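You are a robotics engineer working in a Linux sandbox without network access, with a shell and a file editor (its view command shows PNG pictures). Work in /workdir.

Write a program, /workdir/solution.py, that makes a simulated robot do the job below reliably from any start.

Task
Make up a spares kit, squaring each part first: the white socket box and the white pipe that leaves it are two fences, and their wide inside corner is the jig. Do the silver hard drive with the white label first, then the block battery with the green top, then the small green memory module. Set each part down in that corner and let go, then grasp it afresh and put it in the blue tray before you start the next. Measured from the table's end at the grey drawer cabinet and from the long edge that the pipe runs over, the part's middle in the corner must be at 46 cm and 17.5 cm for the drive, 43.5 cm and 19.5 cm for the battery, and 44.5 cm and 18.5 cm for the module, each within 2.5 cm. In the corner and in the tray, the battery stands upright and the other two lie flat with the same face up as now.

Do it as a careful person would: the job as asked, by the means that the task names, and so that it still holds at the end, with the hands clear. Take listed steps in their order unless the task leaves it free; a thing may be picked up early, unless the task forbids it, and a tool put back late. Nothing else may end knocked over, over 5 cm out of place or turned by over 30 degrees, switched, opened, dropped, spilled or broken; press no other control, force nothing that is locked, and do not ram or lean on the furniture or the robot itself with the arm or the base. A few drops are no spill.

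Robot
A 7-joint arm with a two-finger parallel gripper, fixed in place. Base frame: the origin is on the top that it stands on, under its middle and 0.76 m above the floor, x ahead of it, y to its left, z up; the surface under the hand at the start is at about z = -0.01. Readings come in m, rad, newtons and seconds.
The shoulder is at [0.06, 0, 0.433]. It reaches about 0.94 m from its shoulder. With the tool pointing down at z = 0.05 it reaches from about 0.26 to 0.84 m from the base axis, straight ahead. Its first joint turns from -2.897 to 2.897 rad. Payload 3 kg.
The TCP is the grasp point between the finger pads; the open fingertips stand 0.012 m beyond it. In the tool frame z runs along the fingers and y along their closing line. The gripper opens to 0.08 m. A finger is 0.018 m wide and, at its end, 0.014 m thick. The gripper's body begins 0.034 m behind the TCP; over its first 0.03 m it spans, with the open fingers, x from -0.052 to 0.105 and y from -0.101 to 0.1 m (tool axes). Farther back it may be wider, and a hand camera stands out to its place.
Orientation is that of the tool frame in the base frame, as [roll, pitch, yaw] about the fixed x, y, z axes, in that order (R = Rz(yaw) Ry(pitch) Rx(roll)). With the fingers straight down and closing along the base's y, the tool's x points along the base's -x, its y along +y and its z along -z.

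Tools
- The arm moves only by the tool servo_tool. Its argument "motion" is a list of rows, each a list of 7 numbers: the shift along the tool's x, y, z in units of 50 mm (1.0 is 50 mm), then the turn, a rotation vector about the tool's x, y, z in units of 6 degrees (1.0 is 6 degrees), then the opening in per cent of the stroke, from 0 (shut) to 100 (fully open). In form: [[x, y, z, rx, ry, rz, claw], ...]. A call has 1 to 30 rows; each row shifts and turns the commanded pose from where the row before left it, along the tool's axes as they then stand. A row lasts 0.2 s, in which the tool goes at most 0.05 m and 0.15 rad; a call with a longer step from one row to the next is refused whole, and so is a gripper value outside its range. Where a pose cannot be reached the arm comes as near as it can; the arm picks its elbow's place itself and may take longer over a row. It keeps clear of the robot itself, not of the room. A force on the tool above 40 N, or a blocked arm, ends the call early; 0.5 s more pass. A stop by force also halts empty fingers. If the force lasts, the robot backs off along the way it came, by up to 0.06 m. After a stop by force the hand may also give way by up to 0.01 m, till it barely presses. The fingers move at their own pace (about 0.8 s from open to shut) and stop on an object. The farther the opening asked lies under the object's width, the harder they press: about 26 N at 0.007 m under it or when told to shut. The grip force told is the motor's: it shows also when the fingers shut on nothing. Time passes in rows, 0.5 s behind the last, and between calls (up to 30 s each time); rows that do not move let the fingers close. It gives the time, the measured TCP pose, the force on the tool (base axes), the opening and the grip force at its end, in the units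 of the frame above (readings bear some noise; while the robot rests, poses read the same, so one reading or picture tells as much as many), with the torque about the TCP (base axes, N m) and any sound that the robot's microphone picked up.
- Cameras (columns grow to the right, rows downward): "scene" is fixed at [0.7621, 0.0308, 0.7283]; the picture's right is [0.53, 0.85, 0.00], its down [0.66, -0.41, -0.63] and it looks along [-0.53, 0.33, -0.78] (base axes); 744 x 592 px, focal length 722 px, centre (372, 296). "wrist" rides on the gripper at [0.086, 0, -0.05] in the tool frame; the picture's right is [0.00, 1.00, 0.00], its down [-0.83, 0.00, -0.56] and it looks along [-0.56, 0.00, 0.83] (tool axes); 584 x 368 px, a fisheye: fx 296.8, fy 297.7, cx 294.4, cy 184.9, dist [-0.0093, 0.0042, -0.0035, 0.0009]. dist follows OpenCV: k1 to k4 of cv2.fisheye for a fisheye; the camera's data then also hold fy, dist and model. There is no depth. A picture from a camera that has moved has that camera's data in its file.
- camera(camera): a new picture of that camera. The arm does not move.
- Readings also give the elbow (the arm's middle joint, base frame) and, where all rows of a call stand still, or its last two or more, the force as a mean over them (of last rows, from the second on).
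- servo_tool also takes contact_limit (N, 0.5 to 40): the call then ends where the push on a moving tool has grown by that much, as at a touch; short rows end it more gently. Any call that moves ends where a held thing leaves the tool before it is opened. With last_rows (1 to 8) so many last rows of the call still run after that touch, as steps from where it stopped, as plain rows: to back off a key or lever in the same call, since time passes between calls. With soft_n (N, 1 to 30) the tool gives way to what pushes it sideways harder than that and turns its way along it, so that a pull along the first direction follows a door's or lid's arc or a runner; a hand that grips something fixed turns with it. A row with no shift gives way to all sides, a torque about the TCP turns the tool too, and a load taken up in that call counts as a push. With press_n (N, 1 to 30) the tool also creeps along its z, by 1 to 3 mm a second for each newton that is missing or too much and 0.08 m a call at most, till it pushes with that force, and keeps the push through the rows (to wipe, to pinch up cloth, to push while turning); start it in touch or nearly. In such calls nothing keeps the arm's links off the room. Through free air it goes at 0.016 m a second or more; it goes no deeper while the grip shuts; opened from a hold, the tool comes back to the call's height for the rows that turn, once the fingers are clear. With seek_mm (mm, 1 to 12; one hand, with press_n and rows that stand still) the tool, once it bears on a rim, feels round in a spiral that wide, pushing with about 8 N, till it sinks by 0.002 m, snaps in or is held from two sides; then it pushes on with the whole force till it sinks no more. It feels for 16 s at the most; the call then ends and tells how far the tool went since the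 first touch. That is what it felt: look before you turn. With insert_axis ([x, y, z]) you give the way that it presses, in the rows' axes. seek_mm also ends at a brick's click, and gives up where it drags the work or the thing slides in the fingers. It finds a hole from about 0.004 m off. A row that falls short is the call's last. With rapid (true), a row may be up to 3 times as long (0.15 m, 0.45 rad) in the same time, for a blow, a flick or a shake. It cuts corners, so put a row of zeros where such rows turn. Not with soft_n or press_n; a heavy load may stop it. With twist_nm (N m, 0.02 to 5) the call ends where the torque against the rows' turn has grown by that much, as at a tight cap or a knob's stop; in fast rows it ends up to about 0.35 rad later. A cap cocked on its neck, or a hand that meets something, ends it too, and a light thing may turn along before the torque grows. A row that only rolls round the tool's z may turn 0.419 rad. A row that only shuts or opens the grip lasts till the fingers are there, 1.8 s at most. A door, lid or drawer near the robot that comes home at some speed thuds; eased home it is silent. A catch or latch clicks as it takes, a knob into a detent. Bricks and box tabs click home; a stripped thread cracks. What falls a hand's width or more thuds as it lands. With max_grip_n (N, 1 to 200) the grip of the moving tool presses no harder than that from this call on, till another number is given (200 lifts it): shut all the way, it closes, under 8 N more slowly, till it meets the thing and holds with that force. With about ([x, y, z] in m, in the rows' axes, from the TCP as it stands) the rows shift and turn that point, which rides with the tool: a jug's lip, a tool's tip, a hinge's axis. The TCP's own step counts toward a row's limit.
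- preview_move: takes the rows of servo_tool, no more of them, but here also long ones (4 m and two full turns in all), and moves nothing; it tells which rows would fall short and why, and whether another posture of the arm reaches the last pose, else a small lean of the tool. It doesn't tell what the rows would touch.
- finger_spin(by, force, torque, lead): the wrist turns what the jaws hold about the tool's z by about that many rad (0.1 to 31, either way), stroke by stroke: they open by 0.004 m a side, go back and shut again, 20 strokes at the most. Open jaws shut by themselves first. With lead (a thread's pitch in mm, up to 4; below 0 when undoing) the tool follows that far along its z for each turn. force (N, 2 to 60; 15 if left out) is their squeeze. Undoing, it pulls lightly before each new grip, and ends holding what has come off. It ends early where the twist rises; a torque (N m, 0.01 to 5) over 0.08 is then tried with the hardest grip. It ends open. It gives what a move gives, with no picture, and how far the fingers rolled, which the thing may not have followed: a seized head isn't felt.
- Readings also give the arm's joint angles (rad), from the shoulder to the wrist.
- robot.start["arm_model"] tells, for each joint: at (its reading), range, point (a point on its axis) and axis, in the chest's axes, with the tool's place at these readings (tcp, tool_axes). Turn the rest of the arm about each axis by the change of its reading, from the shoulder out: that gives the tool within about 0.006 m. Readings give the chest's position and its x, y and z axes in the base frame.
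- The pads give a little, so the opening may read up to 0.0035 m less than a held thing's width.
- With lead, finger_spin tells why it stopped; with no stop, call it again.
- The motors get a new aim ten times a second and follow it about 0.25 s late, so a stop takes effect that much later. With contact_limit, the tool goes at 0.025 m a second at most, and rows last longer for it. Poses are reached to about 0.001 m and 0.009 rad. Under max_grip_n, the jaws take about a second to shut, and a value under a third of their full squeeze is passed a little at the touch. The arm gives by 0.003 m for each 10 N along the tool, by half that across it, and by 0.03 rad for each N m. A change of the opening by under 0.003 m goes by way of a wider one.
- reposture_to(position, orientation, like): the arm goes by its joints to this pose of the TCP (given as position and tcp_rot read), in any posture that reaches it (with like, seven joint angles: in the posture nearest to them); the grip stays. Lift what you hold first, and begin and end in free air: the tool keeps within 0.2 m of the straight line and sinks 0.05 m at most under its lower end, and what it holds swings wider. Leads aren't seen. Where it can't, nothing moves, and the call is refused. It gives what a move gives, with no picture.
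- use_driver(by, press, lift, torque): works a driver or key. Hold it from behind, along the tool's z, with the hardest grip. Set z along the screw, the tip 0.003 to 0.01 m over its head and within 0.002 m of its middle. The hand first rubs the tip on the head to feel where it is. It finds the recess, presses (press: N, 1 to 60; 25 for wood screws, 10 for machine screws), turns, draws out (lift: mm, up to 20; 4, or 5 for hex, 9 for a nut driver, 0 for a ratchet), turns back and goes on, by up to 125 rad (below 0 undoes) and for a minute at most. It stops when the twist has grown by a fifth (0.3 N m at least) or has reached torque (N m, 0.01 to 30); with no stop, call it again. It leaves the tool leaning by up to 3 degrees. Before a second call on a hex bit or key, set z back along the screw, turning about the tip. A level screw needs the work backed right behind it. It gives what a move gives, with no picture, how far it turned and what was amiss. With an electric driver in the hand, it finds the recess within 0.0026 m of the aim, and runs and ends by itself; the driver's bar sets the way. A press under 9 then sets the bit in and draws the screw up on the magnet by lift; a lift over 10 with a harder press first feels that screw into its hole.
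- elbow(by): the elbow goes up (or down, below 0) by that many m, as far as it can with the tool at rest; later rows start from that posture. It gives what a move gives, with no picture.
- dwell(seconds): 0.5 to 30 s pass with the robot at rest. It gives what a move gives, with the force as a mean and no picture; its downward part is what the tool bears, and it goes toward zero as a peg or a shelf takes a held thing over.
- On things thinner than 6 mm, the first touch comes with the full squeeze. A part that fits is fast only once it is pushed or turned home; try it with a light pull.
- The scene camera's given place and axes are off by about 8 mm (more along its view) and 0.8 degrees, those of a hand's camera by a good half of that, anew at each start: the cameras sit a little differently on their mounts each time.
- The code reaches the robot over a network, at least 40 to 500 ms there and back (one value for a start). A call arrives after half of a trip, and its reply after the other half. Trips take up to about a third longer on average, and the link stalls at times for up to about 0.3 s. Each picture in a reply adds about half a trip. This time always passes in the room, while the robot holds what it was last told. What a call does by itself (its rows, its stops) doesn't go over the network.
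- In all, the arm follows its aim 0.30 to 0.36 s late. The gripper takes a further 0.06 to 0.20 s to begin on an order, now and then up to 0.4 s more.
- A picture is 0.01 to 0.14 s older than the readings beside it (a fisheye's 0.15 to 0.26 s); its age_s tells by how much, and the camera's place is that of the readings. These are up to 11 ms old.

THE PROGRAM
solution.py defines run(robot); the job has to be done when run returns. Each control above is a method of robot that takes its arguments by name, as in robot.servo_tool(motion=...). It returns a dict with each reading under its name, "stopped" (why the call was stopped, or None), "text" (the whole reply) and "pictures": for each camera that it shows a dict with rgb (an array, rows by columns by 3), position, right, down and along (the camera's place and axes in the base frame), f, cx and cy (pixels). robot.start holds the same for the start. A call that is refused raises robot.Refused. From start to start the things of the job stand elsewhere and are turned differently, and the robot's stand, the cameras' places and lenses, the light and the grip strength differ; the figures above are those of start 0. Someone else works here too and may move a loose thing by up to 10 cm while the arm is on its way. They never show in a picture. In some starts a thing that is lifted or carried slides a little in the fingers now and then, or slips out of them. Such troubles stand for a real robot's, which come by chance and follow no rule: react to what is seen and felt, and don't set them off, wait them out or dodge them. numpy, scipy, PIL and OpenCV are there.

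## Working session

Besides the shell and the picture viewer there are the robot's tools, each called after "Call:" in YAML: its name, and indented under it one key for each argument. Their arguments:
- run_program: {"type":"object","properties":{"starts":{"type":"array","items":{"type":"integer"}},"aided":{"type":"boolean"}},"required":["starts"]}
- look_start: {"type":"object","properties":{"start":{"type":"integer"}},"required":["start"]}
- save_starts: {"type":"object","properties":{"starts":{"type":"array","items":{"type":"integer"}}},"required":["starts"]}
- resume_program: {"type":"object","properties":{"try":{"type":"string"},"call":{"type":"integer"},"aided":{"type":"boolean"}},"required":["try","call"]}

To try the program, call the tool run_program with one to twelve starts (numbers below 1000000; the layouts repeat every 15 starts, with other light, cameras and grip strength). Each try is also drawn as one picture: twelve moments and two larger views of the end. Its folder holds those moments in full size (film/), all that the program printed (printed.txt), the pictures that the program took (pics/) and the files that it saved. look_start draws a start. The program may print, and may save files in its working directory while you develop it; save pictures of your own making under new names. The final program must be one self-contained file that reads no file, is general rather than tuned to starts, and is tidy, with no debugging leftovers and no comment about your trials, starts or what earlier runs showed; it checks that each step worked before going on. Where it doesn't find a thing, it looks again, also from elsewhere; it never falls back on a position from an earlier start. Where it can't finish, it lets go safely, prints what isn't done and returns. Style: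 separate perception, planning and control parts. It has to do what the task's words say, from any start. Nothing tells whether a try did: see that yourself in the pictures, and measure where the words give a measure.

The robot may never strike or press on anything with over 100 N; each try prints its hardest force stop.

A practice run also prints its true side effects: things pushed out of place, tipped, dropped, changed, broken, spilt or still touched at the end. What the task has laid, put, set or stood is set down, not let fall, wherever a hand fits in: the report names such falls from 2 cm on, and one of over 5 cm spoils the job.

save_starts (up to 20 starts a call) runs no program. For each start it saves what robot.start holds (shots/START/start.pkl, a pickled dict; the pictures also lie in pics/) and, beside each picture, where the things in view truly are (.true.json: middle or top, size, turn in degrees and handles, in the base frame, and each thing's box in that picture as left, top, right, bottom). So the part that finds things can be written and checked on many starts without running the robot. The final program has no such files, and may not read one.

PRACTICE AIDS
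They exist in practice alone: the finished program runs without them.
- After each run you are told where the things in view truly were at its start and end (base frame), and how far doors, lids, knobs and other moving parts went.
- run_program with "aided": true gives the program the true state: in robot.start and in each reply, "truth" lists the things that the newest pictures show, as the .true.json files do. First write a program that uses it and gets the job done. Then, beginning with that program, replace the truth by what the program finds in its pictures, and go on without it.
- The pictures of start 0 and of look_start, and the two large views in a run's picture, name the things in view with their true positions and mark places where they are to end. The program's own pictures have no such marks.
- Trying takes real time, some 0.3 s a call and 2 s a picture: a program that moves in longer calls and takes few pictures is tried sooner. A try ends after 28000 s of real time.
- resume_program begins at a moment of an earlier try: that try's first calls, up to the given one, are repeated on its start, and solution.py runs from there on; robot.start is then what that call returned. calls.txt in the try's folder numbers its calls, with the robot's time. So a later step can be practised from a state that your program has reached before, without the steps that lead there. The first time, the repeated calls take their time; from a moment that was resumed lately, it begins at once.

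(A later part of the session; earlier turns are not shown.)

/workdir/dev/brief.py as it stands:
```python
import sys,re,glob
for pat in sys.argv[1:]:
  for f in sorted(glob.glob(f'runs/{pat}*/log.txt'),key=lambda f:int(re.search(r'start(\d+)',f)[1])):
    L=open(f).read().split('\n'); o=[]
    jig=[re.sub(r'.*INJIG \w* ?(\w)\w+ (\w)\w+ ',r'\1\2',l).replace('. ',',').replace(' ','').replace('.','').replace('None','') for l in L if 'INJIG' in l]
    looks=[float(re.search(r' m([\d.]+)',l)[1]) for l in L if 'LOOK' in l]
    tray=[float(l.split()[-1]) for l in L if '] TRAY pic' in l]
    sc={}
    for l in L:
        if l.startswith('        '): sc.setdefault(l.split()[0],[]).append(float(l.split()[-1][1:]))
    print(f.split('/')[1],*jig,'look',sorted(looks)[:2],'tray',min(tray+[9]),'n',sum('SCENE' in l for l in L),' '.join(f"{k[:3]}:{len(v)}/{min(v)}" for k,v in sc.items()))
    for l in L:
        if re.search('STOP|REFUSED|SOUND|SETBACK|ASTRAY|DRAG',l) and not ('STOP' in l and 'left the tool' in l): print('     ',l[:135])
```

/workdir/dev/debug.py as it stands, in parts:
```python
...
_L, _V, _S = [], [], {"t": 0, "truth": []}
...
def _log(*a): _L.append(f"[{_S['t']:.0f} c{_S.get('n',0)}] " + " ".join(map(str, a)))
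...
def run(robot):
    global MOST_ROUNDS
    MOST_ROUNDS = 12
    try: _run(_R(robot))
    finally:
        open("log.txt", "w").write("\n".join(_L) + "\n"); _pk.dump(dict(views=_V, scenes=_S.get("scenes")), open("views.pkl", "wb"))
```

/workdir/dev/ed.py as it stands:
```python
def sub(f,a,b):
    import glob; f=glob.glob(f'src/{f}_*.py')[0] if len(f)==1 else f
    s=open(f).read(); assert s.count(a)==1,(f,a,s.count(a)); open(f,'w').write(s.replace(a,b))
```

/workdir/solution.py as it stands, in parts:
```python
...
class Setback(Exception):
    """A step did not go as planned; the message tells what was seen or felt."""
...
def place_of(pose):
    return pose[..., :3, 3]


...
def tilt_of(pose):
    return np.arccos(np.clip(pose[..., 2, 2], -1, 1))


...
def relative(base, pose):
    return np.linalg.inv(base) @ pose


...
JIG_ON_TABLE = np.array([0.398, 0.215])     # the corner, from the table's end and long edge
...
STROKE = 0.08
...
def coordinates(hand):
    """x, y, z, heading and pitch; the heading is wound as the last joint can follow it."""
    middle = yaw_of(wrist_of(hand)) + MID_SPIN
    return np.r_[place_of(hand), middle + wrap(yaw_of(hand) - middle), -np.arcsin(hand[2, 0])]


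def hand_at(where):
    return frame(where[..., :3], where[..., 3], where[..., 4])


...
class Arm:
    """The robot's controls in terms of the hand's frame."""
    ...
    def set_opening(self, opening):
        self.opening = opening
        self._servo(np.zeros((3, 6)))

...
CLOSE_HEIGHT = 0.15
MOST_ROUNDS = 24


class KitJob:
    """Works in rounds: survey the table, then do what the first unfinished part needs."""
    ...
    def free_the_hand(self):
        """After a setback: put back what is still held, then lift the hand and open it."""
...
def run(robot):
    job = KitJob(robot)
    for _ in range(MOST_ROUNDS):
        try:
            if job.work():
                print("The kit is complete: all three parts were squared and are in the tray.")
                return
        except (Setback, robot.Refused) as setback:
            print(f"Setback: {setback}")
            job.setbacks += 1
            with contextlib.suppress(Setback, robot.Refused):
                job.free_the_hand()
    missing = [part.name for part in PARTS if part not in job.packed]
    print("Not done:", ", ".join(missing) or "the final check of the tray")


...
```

```bash
cd /workdir; python3 dev/brief.py 019 | cut -c1-200
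```

```text
019_start1 dT[4,-13][3,-11] dT[5,-12][5,-11] dT[4,-15][4,-14] rT[2,-6][1,-6] rT[2,-5][2,-5] mT[4,-12][3,-11] look [0.27, 0.54] tray 0.88 n 12 jig:12/0.0 tra:12/0.68 dri:12/0.63 bat:23/0.37 mod:12/0.73
      [108 c61] SETBACK in work stopped in row 4: the held thing left the tool; the commanded pose is now the measured one
      [133 c80] ASTRAY pic20 drive7 [ 0.373  0.392 -0.01 ] y53 t0 q0.99 err [ 1.1 -1.1] -0d tilt 0 m0.96
      [165 c97] ASTRAY pic25 drive7 [ 0.373  0.392 -0.01 ] y53 t0 q0.98 err [ 0.5 -1. ] -0d tilt 0 m0.91
      [232 c133] SETBACK in work the held thing left the tool; the commanded pose is now the measured one
      [261 c153] ASTRAY pic33 drive7 [ 0.632  0.378 -0.01 ] y135 t0 q0.88 err [ 1.7 -1.3] 0d tilt 0 m0.66
      [293 c171] ASTRAY pic38 drive7 [ 0.631  0.378 -0.01 ] y135 t0 q0.87 err [ 0.9 -0.6] 0d tilt 0 m0.67
      [347 c197] SETBACK in work stopped in row 4: the held thing left the tool; the commanded pose is now the measured one
      [375 c216] ASTRAY pic46 drive7 [ 0.631  0.381 -0.01 ] y134 t0 q0.87 err [ 1. -0.] 0d tilt 0 m0.63
      [407 c234] ASTRAY pic51 drive7 [ 0.631  0.381 -0.01 ] y134 t0 q0.83 err [ 1.  -0.1] 0d tilt 0 m0.60
      [601 c337] SETBACK in work the held thing left the tool; the commanded pose is now the measured one
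      [630 c357] ASTRAY pic68 battery26 [0.329 0.412 0.   ] y130 t27 q0.73 err [-1.1  3.2] -1d tilt 64 m0.51
      [675 c376] ASTRAY pic73 battery26 [ 0.327  0.411 -0.001] y132 t25 q0.73 err [-2.5  2.4] 1d tilt 64 m0.52
      [754 c415] ASTRAY pic79 battery45 [ 0.367  0.312 -0.01 ] y44 t0 q0.84 err [ 0.8 -0.9] -1d tilt 0 m0.59
      [796 c433] ASTRAY pic84 battery45 [ 0.366  0.312 -0.01 ] y45 t0 q0.88 err [ 0.3 -0.8] 0d tilt 0 m0.72
      [963 c514] SETBACK in work the held thing left the tool; the commanded pose is now the measured one
      [992 c534] ASTRAY pic99 module2 [ 0.524  0.308 -0.01 ] y134 t0 q0.97 err [ 0.6 -1. ] 0d tilt 0 m0.83
      [1028 c553] ASTRAY pic104 module2 [ 0.523  0.308 -0.01 ] y134 t0 q0.99 err [-0.1 -0.7] -0d tilt 0 m0.95
019_start12 dT[4,-16][4,-14] rT[2,-6][2,-4] mT[4,-12][4,-11] look [0.36, 0.42] tray 0.87 n 6 jig:6/0.0 tra:6/0.72 dri:6/0.79 bat:12/0.35 mod:6/0.51 bot:6/0.17
019_start19 dT[3,-15][3,-14] rT[1,-4][1,-5] mT[3,-12][4,-12] look [0.67, 0.67] tray 0.88 n 6 jig:6/0.0 tra:6/0.64 dri:6/0.74 bat:12/0.42 mod:6/0.68 bot:6/0.24
019_start20 dT[4,-15][5,-14] rT[2,-7][3,-6] mT[4,-11][5,-11] look [0.3, 0.41] tray 0.91 n 8 jig:8/0.0 tra:8/0.69 dri:8/0.44 bat:16/0.29 mod:8/0.53 bot:8/0.18
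      [118 c61] SETBACK in work stopped in row 5: the held thing left the tool; the commanded pose is now the measured one
      [144 c79] ASTRAY pic20 drive7 [ 0.406  0.482 -0.01 ] y56 t0 q0.84 err [ 1.1 -0.3] 0d tilt 0 m0.62
      [178 c96] ASTRAY pic25 drive7 [ 0.405  0.482 -0.01 ] y56 t0 q0.90 err [ 0.4 -0.4] -0d tilt 0 m0.72
      [454 c239] SETBACK in work the held thing left the tool; the commanded pose is now the measured one
      [484 c259] ASTRAY pic49 module2 [ 0.381  0.356 -0.01 ] y123 t0 q0.83 err [-0.2  0.3] 0d tilt 0 m0.55
      [519 c276] ASTRAY pic54 module2 [ 0.381  0.356 -0.01 ] y123 t0 q0.97 err [-0.3  0.4] 0d tilt 0 m0.74
019_start21 dT[4,-15][4,-14] rT[2,-7][2,-6] mT[5,-12][5,-12] look [0.51, 0.53] tray 0.92 n 6 jig:6/0.0 tra:6/0.7 dri:6/0.68 bat:12/0.4 mod:6/0.67 bot:6/0.2
019_start22 dT[4,-13][4,-15] dT[3,-15][4,-16] rT[2,-4][2,-6] mT[3,-12][4,-13] look [0.52, 0.52] tray 0.92 n 7 jig:7/0.0 tra:7/0.6 dri:7/0.65 bat:14/0.38 mod:7/0.7 bot:7/0.18
      [176 c82] SETBACK in work stopped in row 4: the held thing left the tool; the commanded pose is now the measured one
      [212 c103] ASTRAY pic22 drive7 [ 0.63   0.379 -0.01 ] y135 t0 q0.88 err [-1.  -0.7] -0d tilt 0 m0.65
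      [249 c120] ASTRAY pic27 drive7 [ 0.63  0.38 -0.01] y135 t0 q0.68 err [-0.7  0.3] 0d tilt 0 m0.41
019_start23 dT[4,-14][5,-15] rT[2,-3][1,-4] mT[5,-10][4,-11] look [0.47, 0.49] tray 0.94 n 6 jig:6/0.0 tra:6/0.71 dri:6/0.69 bat:12/0.46 mod:6/0.66 bot:6/0.17
019_start24 dT[4,-14][5,-14] rT[2,-7][2,-7] mT[5,-12][6,-12] look [0.48, 0.5] tray 0.93 n 6 jig:6/0.0 tra:6/0.73 dri:6/0.84 bat:12/0.38 mod:6/0.68 bot:6/0.2
```

```bash
cd /workdir && python3 - <<'EOF'
import sys; sys.path.insert(0,'dev')
from ed import sub
sub('c','sorted(np.arange(-0.2, 0.2, 0.02), key=abs)','sorted(np.arange(-0.7, 0.3, 0.02), key=abs)')
sub('b','''    best, found = scores.max(0), []
''','''    best, found = scores.max(0) * (np.linalg.norm(ground - centre, axis=-1) < radius), []
''')
EOF
cat > dev/inject.py <<'EOF'
# dev: make some checks fail once, to exercise the recovery paths
_ct, _ov = KitJob.confirm_tray, Arm.overview
def _fail_tray(job, held):
    _S["ct"] = _S.get("ct", 0) + 1
    if _S["ct"] % 2: raise Setback("INJECTED tray moved")
    _ct(job, held)
def _fail_view(arm):
    raise Setback("INJECTED no overview")
KitJob.confirm_tray, Arm.overview = _fail_tray, _fail_view
EOF
cat src/*.py dev/debug.py dev/inject.py > solution.py && python3 -c "import solution" && echo ok
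```

```text
ok
```

Call:
run_program:
  starts: [25,32,27]
  aided: true

```text
start 25: the program ran to its end; ended at 1254 s after 599 calls; force stops 0; side effects: none; picture: runs/020_start25/film.png
truly, at the start (base frame, m): spare hard drive middle [0.444, 0.419, -0.006], turned -127.0 degrees; blue parts tray top [0.304, 0.516, -0.007], turned -132.0 degrees; block battery middle [0.426, 0.262, 0.014], turned -42.0 degrees; spare memory module middle [0.356, 0.335, -0.008], turned -147.0 degrees; dusting brush middle [0.18, 0.358, -0.006], turned -51.0 degrees; blue parts tray middle [0.304, 0.516, -0.001], turned -132.0 degrees
truly, at the end (base frame, m): spare hard drive middle [0.326, 0.542, -0.002], turned -42.0 degrees; blue parts tray top [0.304, 0.517, -0.007], turned -132.0 degrees; block battery middle [0.236, 0.504, 0.018], turned -42.0 degrees; spare memory module middle [0.29, 0.466, -0.004], turned 48.0 degrees; socket box switch middle [0.552, 0.445, 0.035], turned to 12.0 degrees (shut -12.0, open 12.0); blue parts tray middle [0.304, 0.517, -0.001], turned -132.0 degrees; block battery middle [0.396, 0.212, 0.014], turned -150.0 degrees; dusting brush middle [0.18, 0.358, -0.006], turned -51.0 degrees; flux cleaner bottle trigger middle [0.458, 0.078, 0.17], turned to -0.0 degrees (shut 0.0, open 20.0); foam wiping pad middle [0.612, 0.272, 0.002]; flux cleaner bottle middle [0.445, 0.106, 0.102], turned 115.0 degrees; insulating tape middle [0.544, 0.205, 0.0], turned -135.0 degrees; hair dryer plug middle [0.7, 0.594, 0.039], turned -135.0 degrees
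truly, parts that move: flux cleaner bottle trigger turns from 0 (shut) to 20 (open) degrees: -0 at the start, -0 to -0 on the way, -0 at the end; socket box switch turns from -12 (shut) to 12 (open) degrees: 12 at the start, 12 to 12 on the way, 12 at the end
Setback: INJECTED no overview
Setback: INJECTED tray moved
Setback: INJECTED tray moved
Setback: the held thing left the tool; the commanded pose is now the measured one
Setback: INJECTED tray moved
The kit is complete: all three parts were squared and are in the tray.

start 32: the program ran to its end; ended at 1280 s after 670 calls; force stops 0; side effects: none; picture: runs/020_start32/film.png
truly, at the start (base frame, m): spare hard drive middle [0.278, 0.377, 0.004], turned 8.0 degrees; orange work table top [-0.372, 0.29, 0.0], turned 0.0 degrees; blue parts tray top [0.27, 0.189, 0.003], turned 3.0 degrees; block battery middle [0.37, 0.496, 0.024], turned 0.0 degrees; spare memory module middle [0.495, 0.402, 0.002], turned -12.0 degrees; hair dryer plug middle [-0.065, 0.475, 0.049], turned 0.0 degrees; network plug middle [-0.134, 0.586, 0.005], turned -47.0 degrees; network plug middle [-0.163, 0.573, 0.005], turned -17.0 degrees; usb plug middle [-0.273, 0.541, 0.004], turned 178.0 degrees; three-pin plug middle [-0.265, 0.621, 0.02], turned 25.0 degrees; phone charger usb plug middle [-0.308, 0.575, 0.012], turned -179.0 degrees; slim disc drive middle [-0.294, 0.38, 0.027], turned -4.0 degrees; spare white lead middle [-0.32, 0.597, 0.016]; socket box switch middle [0.145, 0.476, 0.045], turned to 12.0 degrees (shut -12.0, open 12.0); blue network lead middle [-0.312, 0.616, 0.014]; phone charger middle [-0.341, 0.574, 0.012], turned -179.0 degrees
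truly, at the end (base frame, m): spare hard drive middle [0.309, 0.194, 0.008], turned 16.0 degrees; blue parts tray top [0.27, 0.19, 0.003], turned 3.0 degrees; block battery middle [0.37, 0.496, 0.024], turned 0.0 degrees; spare memory module middle [0.495, 0.402, 0.002], turned -12.0 degrees; blue parts tray middle [0.27, 0.19, 0.009], turned 3.0 degrees; dusting brush middle [0.469, 0.213, 0.004], turned 84.0 degrees; block battery middle [0.42, 0.469, 0.024], turned -15.0 degrees; socket box switch middle [0.145, 0.476, 0.045], turned to 12.0 degrees (shut -12.0, open 12.0); hair dryer cord middle [-0.108, 0.226, 0.006]
truly, parts that move: socket box switch turns from -12 (shut) to 12 (open) degrees: 12 at the start, 12 to 12 on the way, 12 at the end; flux cleaner bottle trigger turns from 0 (shut) to 20 (open) degrees: -0 at the start, -0 to -0 on the way, -0 at the end
Setback: INJECTED no overview
Setback: the held thing left the tool; the commanded pose is now the measured one
Setback: stopped in row 4: the held thing left the tool; the commanded pose is now the measured one
Setback: the held thing left the tool; the commanded pose is now the measured one
Setback: the held thing left the tool; the commanded pose is now the measured one
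Setback: stopped in row 4: the held thing left the tool; the commanded pose is now the measured one
Setback: the held thing left the tool; the commanded pose is now the measured one
Not done: hard drive, battery, memory module

start 27: the program ran to its end; ended at 1305 s after 601 calls; force stops 0; side effects: none; picture: runs/020_start27/film.png
truly, at the start (base frame, m): spare hard drive middle [0.521, 0.076, -0.006], turned -172.0 degrees; orange work table top [1.173, 0.11, -0.01], turned 180.0 degrees; blue parts tray top [0.53, 0.209, -0.007], turned -177.0 degrees; block battery middle [0.489, -0.136, 0.014], turned 62.0 degrees; spare memory module middle [0.432, 0.02, -0.008], turned 168.0 degrees; dusting brush middle [0.331, 0.185, -0.006], turned -96.0 degrees; blue parts tray middle [0.53, 0.209, -0.001], turned -177.0 degrees
truly, at the end (base frame, m): spare hard drive middle [0.497, 0.21, -0.002], turned -87.0 degrees; blue parts tray top [0.53, 0.209, -0.007], turned -177.0 degrees; block battery middle [0.588, 0.172, 0.018], turned -87.0 degrees; spare memory module middle [0.578, 0.233, -0.004], turned -177.0 degrees; socket box switch middle [0.655, -0.076, 0.035], turned to 12.0 degrees (shut -12.0, open 12.0); blue parts tray middle [0.53, 0.209, -0.001], turned -177.0 degrees; block battery middle [0.38, -0.071, 0.014], turned 165.0 degrees; hair dryer plug middle [0.865, -0.075, 0.039], turned 180.0 degrees; dusting brush middle [0.331, 0.185, -0.006], turned -96.0 degrees; foam wiping pad middle [0.575, -0.24, 0.002]; flux cleaner bottle trigger middle [0.329, -0.269, 0.17], turned to -0.0 degrees (shut 0.0, open 20.0); insulating tape middle [0.48, -0.24, 0.0], turned 180.0 degrees; flux cleaner bottle middle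 [0.34, -0.24, 0.102], turned 70.0 degrees
truly, parts that move: flux cleaner bottle trigger turns from 0 (shut) to 20 (open) degrees: -0 at the start, -0 to -0 on the way, -0 at the end; socket box switch turns from -12 (shut) to 12 (open) degrees: 12 at the start, 12 to 12 on the way, 12 at the end
Setback: INJECTED no overview
Setback: INJECTED tray moved
Setback: the fingers did not close on the part
Setback: INJECTED tray moved
Setback: INJECTED tray moved
The kit is complete: all three parts were squared and are in the tray.
```

```bash
cd /workdir; python3 dev/brief.py 020 | grep -v ASTRAY | cut -c1-160; grep -B7 "SETBACK in work.*left the tool" runs/020_start32/log.txt | grep -v STOP | cut -c1-130 | sed 's/ q \[.*//' | head -70
```

```text
020_start25 dT[4,-13][5,-12] dT[4,-14][5,-13] rT[2,-5][2,-5] rT[2,-9][3,-8] mT[4,-13][4,-12] mT[4,-10][4,-9] look [0.46, 0.47] tray 0.86 n 11 jig:11/0.0 tra:11/
      [4 c2] SETBACK in work INJECTED no overview
      [26 c18] REFUSED reposture_to [-0.246  0.33   0.433] [ 2.32 -0.29  0.    2.38  0.    1.05 -0.  ] it found no way there; nothing moved
      [222 c107] SETBACK in work INJECTED tray moved
      [540 c259] SETBACK in work INJECTED tray moved
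      [831 c387] SETBACK in work the held thing left the tool; the commanded pose is now the measured one
      [902 c426] SETBACK in plan_transfer there is no room for the hand at the part or at its place
      [902 c426] DRAG [0.4342 0.3358 0.0034] [0.016 0.    0.   ]
      [1043 c494] SETBACK in work INJECTED tray moved
020_start27 dT[4,-13][5,-12] dT[4,-17][5,-16] rT[2,-6][2,-4] rT[2,-10][3,-7] mT[-1,-12][-0,-10] mT[3,-12][4,-10] look [0.47, 0.48] tray 0.98 n 11 jig:11/0.0 tra
      [3 c2] SETBACK in work INJECTED no overview
      [216 c105] SETBACK in work INJECTED tray moved
      [354 c167] SETBACK in work the fingers did not close on the part
      [656 c306] SETBACK in work INJECTED tray moved
      [1015 c460] SETBACK in work INJECTED tray moved
      [1122 c510] SETBACK in plan_transfer there is no room for the hand at the part or at its place
      [1122 c510] DRAG [ 0.6929 -0.1633  0.0026] [ 0.016 -0.008  0.   ]
020_start32 dT[4,-15][5,-14] dT[4,-13][4,-13] dT[6,-14][6,-14] dT[4,-15][4,-15] look [0.51, 0.54] tray 9 n 13 jig:13/0.0 tra:13/0.55 dri:11/0.33 bat:26/0.43 mod
      [2 c2] SETBACK in work INJECTED no overview
      [20 c15] REFUSED reposture_to [-0.245  0.331  0.433] [ 2.32 -0.29  0.    2.38  0.    1.05 -0.  ] it found no way there; nothing moved
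      [26 c19] REFUSED reposture_to [-0.356  0.171  0.433] [ 2.75 -0.29  0.    2.38  0.    1.05 -0.  ] it found no way there; nothing moved
      [138 c79] SETBACK in work the held thing left the tool; the commanded pose is now the measured one
      [272 c151] SETBACK in work stopped in row 4: the held thing left the tool; the commanded pose is now the measured one
      [408 c224] SETBACK in work the held thing left the tool; the commanded pose is now the measured one
      [534 c287] SETBACK in work the held thing left the tool; the commanded pose is now the measured one
      [603 c326] SETBACK in plan_transfer there is no room for the hand at the part or at its place
      [603 c326] DRAG [0.3008 0.2396 0.0327] [-0.016 -0.008  0.   ]
      [694 c372] SETBACK in plan_transfer there is no room for the hand at the part or at its place
      [694 c372] DRAG [0.2856 0.2309 0.031 ] [ 0.   -0.04  0.  ]
      [784 c419] SETBACK in plan_transfer there is no room for the hand at the part or at its place
      [784 c419] DRAG [0.2849 0.2206 0.0225] [ 0.008 -0.024  0.   ]
      [915 c486] SETBACK in work stopped in row 4: the held thing left the tool; the commanded pose is now the measured one
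      [1057 c561] SETBACK in work the held thing left the tool; the commanded pose is now the measured one
      [1162 c613] SETBACK in plan_transfer there is no room for the hand at the part or at its place
      [1162 c613] DRAG [0.3078 0.2336 0.0322] [ 0.   -0.04  0.  ]
      [1254 c660] SETBACK in plan_transfer there is no room for the hand at the part or at its place
      [1254 c660] DRAG [0.3085 0.2148 0.0225] [ 0.    -0.024  0.   ]
[130 c75]    . servo_tool 19 3 [0.2768, 0.3769, 0.0125] F [-0.3, -0.2, -0.2] gap 0.0799
[132 c76]    . servo_tool 3  [0.2768, 0.377, 0.0125] F [-0.7, 0.2, 1.1] gap 0.0698
[133 c77]    . servo_tool 3  [0.2767, 0.377, 0.0125] F [-0.4, -0.3, 2.3] gap 0.0694
[133 c77]    . route [29. 29. 29. 69. 69. 69. 68.]
[136 c78]    . servo_tool 2  [0.2773, 0.376, 0.029] F [0.1, 0.0, 0.4] gap 0.0701
[138 c79]    . reposture_to 0  [0.2759, 0.3828, 0.0282] F [-0.8, 0.4, 0.5] gap 0.0
[138 c79] SETBACK in work the held thing left the tool; the commanded pose is now the measured one
--
[260 c147]    . servo_tool 12 3 [0.085, 0.5798, 0.0269] F [0.1, 0.8, -0.1] gap 0.0799
[264 c148]    . servo_tool 18 3 [0.0849, 0.5792, 0.0125] F [-0.1, 0.1, 0.7] gap 0.0799
[266 c149]    . servo_tool 3  [0.0851, 0.5792, 0.0126] F [0.2, 0.9, 0.0] gap 0.07
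[268 c150]    . servo_tool 3  [0.0851, 0.5792, 0.0126] F [0.0, -0.4, 0.1] gap 0.0693
[268 c150]    . route [68. 69. 69. 70. 29. 29. 47. 47. 47.]
[272 c151]    . servo_tool 4  [0.0844, 0.5791, 0.0688] F [0.2, 0.4, 0.9] gap 0.0
[272 c151] SETBACK in work stopped in row 4: the held thing left the tool; the commanded pose is now the measured one
--
[401 c219]    . reposture_to 0  [0.274, 0.5445, 0.0697] F [-0.7, 0.5, -0.5] gap 0.0694
[402 c220]    . reposture_to 0  [0.2786, 0.4737, 0.0287] F [0.1, 0.6, -0.5] gap 0.0694
[403 c221]    . reposture_to 0  [0.2841, 0.4031, 0.0289] F [0.0, 1.0, -1.2] gap 0.0694
[405 c222]    . reposture_to 0  [0.2896, 0.3314, 0.0464] F [-0.7, 0.0, -0.8] gap 0.0694
[406 c223]    . reposture_to 0  [0.2956, 0.2615, 0.0465] F [-0.2, 0.0, -0.3] gap 0.0693
[408 c224]    . reposture_to 0  [0.3014, 0.1903, 0.0469] F [0.7, -0.3, -0.3] gap 0.0064
[408 c224] SETBACK in work the held thing left the tool; the commanded pose is now the measured one
--
[524 c283]    . servo_tool 19 3 [0.3008, 0.187, 0.0162] F [0.3, -0.1, 0.9] gap 0.0801
[526 c284]    . servo_tool 3  [0.3007, 0.1869, 0.0163] F [0.4, 0.5, 0.2] gap 0.07
[528 c285]    . servo_tool 3  [0.3007, 0.1869, 0.0163] F [0.5, -0.2, -0.3] gap 0.0693
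[528 c285]    . route [47. 47. 47. 29. 29. 70. 70. 69. 68.]
[532 c286]    . servo_tool 3  [0.3008, 0.1865, 0.0465] F [-0.5, -0.6, 0.2] gap 0.0693
[534 c287]    . reposture_to 0  [0.2949, 0.2584, 0.0469] F [0.3, 0.5, 0.5] gap 0.0
[534 c287] SETBACK in work the held thing left the tool; the commanded pose is now the measured one
--
[903 c482]    . servo_tool 12 3 [0.0835, 0.578, 0.0274] F [1.1, -0.3, -0.2] gap 0.0799
[907 c483]    . servo_tool 18 3 [0.0832, 0.5797, 0.0126] F [0.5, -0.9, -0.2] gap 0.0799
[909 c484]    . servo_tool 3  [0.083, 0.5799, 0.0125] F [-0.4, -0.3, -0.2] gap 0.0699
[911 c485]    . servo_tool 3  [0.083, 0.5799, 0.0125] F [-0.4, -0.7, 1.1] gap 0.0695
[911 c485]    . route [68. 69. 69. 70. 29. 29. 47. 47. 47.]
[915 c486]    . servo_tool 4  [0.0825, 0.5804, 0.0683] F [0.0, 0.2, -0.5] gap 0.0
[915 c486] SETBACK in work stopped in row 4: the held thing left the tool; the commanded pose is now the measured one
--
[1049 c556]    . reposture_to 0  [0.2753, 0.5479, 0.0693] F [0.3, 0.1, -0.9] gap 0.0693
[1051 c557]    . reposture_to 0  [0.2813, 0.4782, 0.0284] F [0.8, 0.4, -0.7] gap 0.0693
[1052 c558]    . reposture_to 0  [0.2873, 0.4073, 0.0287] F [0.1, -0.7, -0.6] gap 0.0693
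[1054 c559]    . reposture_to 0  [0.2932, 0.3369, 0.0464] F [-0.1, 0.9, -0.7] gap 0.0693
[1055 c560]    . reposture_to 0  [0.299, 0.266, 0.0472] F [-0.3, 0.1, 0.5] gap 0.0693
[1057 c561]    . reposture_to 0  [0.3064, 0.2254, 0.0465] F [-0.5, 0.2, -0.5] gap 0.009
[1057 c561] SETBACK in work the held thing left the tool; the commanded pose is now the measured one
```

```bash
cd /workdir && for r in runs/00[6-9]_* runs/019_* runs/020_*; do [ -f $r/log.txt ] && echo -n "$(basename $r):$(grep -c 'SETBACK in work.*\(left the tool\|slipped\)' $r/log.txt)/$(grep -c ' PLAN ' $r/log.txt) "; done; echo; grep -v '   \.' runs/020_start32/log.txt | grep 'ASTRAY\|DRAG\|PLAN' | cut -c1-130 | sed -n '9,40p'; grep -B14 "did not close" runs/020_start27/log.txt | sed 's/ q \[.*//' | cut -c1-150
```

```text
006_start0:0/6 007_start1:2/8 007_start2:0/11 007_start3:3/11 007_start4:0/6 008_start5:0/6 008_start6:0/6 008_start7:0/7 008_start8:0/6 008_start9:0/6 009_start10:0/7 009_start11:0/6 009_start12:0/0 009_start13:4/11 009_start14:1/10 009_start16:2/8 009_start17:3/9 009_start18:0/6 019_start1:5/15 019_start12:0/6 019_start19:0/6 019_start20:2/8 019_start21:0/6 019_start22:1/8 019_start23:0/6 019_start24:0/6 020_start25:1/13 020_start27:0/13 020_start32:6/10 
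[378 c208] PLAN w0.07 b0.007 off0 p0 c1.8 -> [0.3011 0.1904 0.0033] tilt 0
[473 c258] ASTRAY pic50 drive7 [0.301 0.186 0.003] y2 t0 q0.95 err [-0.   0.2] -1d tilt 0 m0.88
[509 c276] ASTRAY pic55 drive7 [0.301 0.187 0.003] y3 t0 q0.95 err [0.1 0.6] -0d tilt 0 m0.88
[509 c276] PLAN w0.07 b0.007 off-0 p0 c1.8 -> [0.0857 0.5794 0.0003] tilt 0
[566 c306] ASTRAY pic61 drive7 [0.3   0.241 0.012] y9 t15 q0.86 err [-0.5  0.1] 1d tilt 14 m0.72
[603 c326] ASTRAY pic66 drive7 [0.301 0.241 0.014] y9 t15 q0.89 err [-0.2  0.4] 1d tilt 14 m0.78
[603 c326] DRAG [0.3008 0.2396 0.0327] [-0.016 -0.008  0.   ]
[658 c353] ASTRAY pic72 drive7 [0.285 0.232 0.011] y8 t13 q0.80 err [-1.2  0.4] -0d tilt 12 m0.62
[694 c372] ASTRAY pic77 drive7 [0.285 0.233 0.012] y8 t13 q0.93 err [-0.5  0.5] -0d tilt 12 m0.84
[694 c372] DRAG [0.2856 0.2309 0.031 ] [ 0.   -0.04  0.  ]
[750 c401] ASTRAY pic83 drive7 [0.284 0.226 0.003] y3 t0 q0.67 err [-0.8  5.8] -3d tilt 0 m0.44
[784 c419] ASTRAY pic88 drive7 [0.285 0.221 0.003] y6 t0 q0.66 err [-0.1  0.6] -0d tilt 0 m0.41
[784 c419] DRAG [0.2849 0.2206 0.0225] [ 0.008 -0.024  0.   ]
[836 c448] PLAN w0.07 b0.007 off-34 p0 c6.3 -> [0.0837 0.5794 0.0003] tilt 0
[888 c475] PLAN w0.07 b0.007 off0 p0 c1.8 -> [0.3012 0.1929 0.0033] tilt 0
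[950 c507] ASTRAY pic102 drive7 [0.083 0.581 0.   ] y91 t0 q0.86 err [0.3 0.2] -0d tilt 0 m0.63
[985 c525] ASTRAY pic107 drive7 [0.083 0.581 0.   ] y91 t0 q0.98 err [ 0.  -0.2] -0d tilt 0 m0.84
[985 c525] PLAN w0.07 b0.007 off-0 p0 c1.8 -> [0.0857 0.5794 0.0003] tilt 0
[1022 c543] PLAN w0.07 b0.007 off0 p0 c1.8 -> [0.305  0.1959 0.0033] tilt 0
[1127 c595] ASTRAY pic115 drive7 [0.308 0.236 0.013] y17 t12 q0.78 err [-0.4  0.9] -0d tilt 12 m0.58
[1162 c613] ASTRAY pic120 drive7 [0.308 0.235 0.013] y18 t12 q0.86 err [-0.2  0.1] 1d tilt 12 m0.72
[1162 c613] DRAG [0.3078 0.2336 0.0322] [ 0.   -0.04  0.  ]
[1216 c640] ASTRAY pic126 drive7 [0.308 0.215 0.003] y17 t0 q0.70 err [-0.9  1. ] 1d tilt 0 m0.48
[1254 c660] ASTRAY pic131 drive7 [0.308 0.215 0.003] y16 t0 q0.81 err [-0.5  0.8] -0d tilt 0 m0.63
[1254 c660] DRAG [0.3085 0.2148 0.0225] [ 0.    -0.024  0.   ]
[326 c156]    . reposture_to 0  [0.7043, -0.1762, 0.1405] F [0.8, 0.1, -0.3] gap 0.0794
[328 c157]    . dwell 0  [0.7044, -0.1759, 0.1407] F [0.7, 0.2, 0.0] gap 0.0794
[328 c158] ASTRAY pic31 drive7 [ 0.714 -0.178 -0.012] y90 t0 q0.85 err [-0.7 -0.8] -0d tilt 0 m0.59
[328 c158] PLAN w0.07 b0.005 off-0 p0 c4.1 -> [ 0.7135 -0.1798 -0.0094] tilt 0
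[328 c158]    . route [141.  62.]
[333 c159]    . reposture_to 0  [0.7142, -0.1777, 0.0623] F [0.5, 0.2, 1.1] gap 0.0794
[334 c160]    . dwell 0  [0.7142, -0.1777, 0.0624] F [0.0, -1.3, 0.5] gap 0.0794
[334 c161] LOOK pic31 drive7 [ 0.715 -0.177 -0.012] y90 t0 q0.81 err [-0.3 -0.3] -0d tilt 0 m0.50 moved 0.6
[336 c162]    . servo_tool 1  [0.7146, -0.1769, 0.0624] F [-0.7, -0.3, 0.2] gap 0.0794
[340 c163]    . servo_tool 12 3 [0.7154, -0.1776, 0.0149] F [-0.3, 0.2, 0.4] gap 0.0794
[344 c164]    . servo_tool 16 3 [0.7148, -0.1772, 0.0024] F [0.7, -0.5, 0.5] gap 0.0794
[350 c165]    . servo_tool 3  [0.7148, -0.1772, 0.0024] F [0.5, -0.8, 0.7] gap 0.0
[352 c166]    . servo_tool 3  [0.7148, -0.1772, 0.0024] F [0.5, 0.5, -0.7] gap 0.0
[354 c167]    . servo_tool 3  [0.7147, -0.1772, 0.0025] F [0.2, -0.4, 0.1] gap 0.0798
[354 c167] SETBACK in work the fingers did not close on the part
```

```bash
cd /workdir && grep -A60 "did not close" runs/020_start27/log.txt | grep -v '   \.' | grep "drive" | head -3 | cut -c1-150; python3 - <<'EOF'
import sys; sys.path.insert(0,'dev')
from ed import sub
sub('e','''MOST_ROUNDS = 24
''','''MOST_ROUNDS = 60
MOST_SETBACKS = 9           # in a row
''')
sub('e','''                job.free_the_hand()
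    missing''','''                job.free_the_hand()
            if job.setbacks == MOST_SETBACKS:
                break
    missing''')
sub('dev/debug.py','''    global MOST_ROUNDS
    MOST_ROUNDS = 12
''','''    global MOST_ROUNDS, MOST_SETBACKS
    MOST_ROUNDS, MOST_SETBACKS = 30, 4
''')
EOF
cat > dev/drop.py <<'EOF'
# dev: let parts go at random points of the carry, to exercise the recovery
_follow = KitJob.follow
_DROPS = {0.07: 2, 0.017: 2, 0.026: 0, 0.03: 2}
def _drop(job, route):
    a = job.arm
    rng = _S.setdefault("rng", np.random.default_rng(int(_V[0]["pic"]["rgb"].sum()) if _V else 0))
    w = min(_DROPS, key=lambda w: abs(w - a.gap))
    if job.taken_from is None or not _DROPS[w] or len(route) < 4 or tilt_of(route[-1]) > .6 or rng.random() > .6: return _follow(job, route)
    _DROPS[w] -= 1
    k = rng.integers(1, len(route)); f = rng.random()
    _follow(job, [*route[:k], hand_at(coordinates(route[k - 1]) * (1 - f) + coordinates(route[k]) * f)])
    a.set_opening(min(a.gap + .012, STROKE)); job.taken_from = None
    _log("DRAG dropped", w, (place_of(relative(job.scene.jig.pose, a.pose)) + (*JIG_ON_TABLE, 0)).round(3))
    raise Setback("DROP")
KitJob.follow = _drop
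_print = print
def print(*a):
    if "DROP" not in a[0] and "left the tool" not in a[0]: _print(*a)
EOF
cat src/*.py dev/debug.py dev/drop.py > solution.py && python3 -c "import solution" && echo ok; df -h /workdir | tail -1; du -sh runs
```

```text
        drive7 [ 0.76  -0.26  -0.009] y91 t0 q0.98 err [-0.6 -1. ] -0d tilt 0 m0.91 
[391 c188] ASTRAY pic37 drive7 [ 0.76  -0.26  -0.009] y91 t0 q0.98 err [-0.6 -1. ] -0d tilt 0 m0.91
[428 c204] ASTRAY pic42 drive7 [ 0.761 -0.26  -0.012] y91 t0 q1.00 err [-0.3 -0.7] -0d tilt 0 m0.95
ok
/dev/vda        252G  4.4G   77G   6% /
2.9G	runs
```

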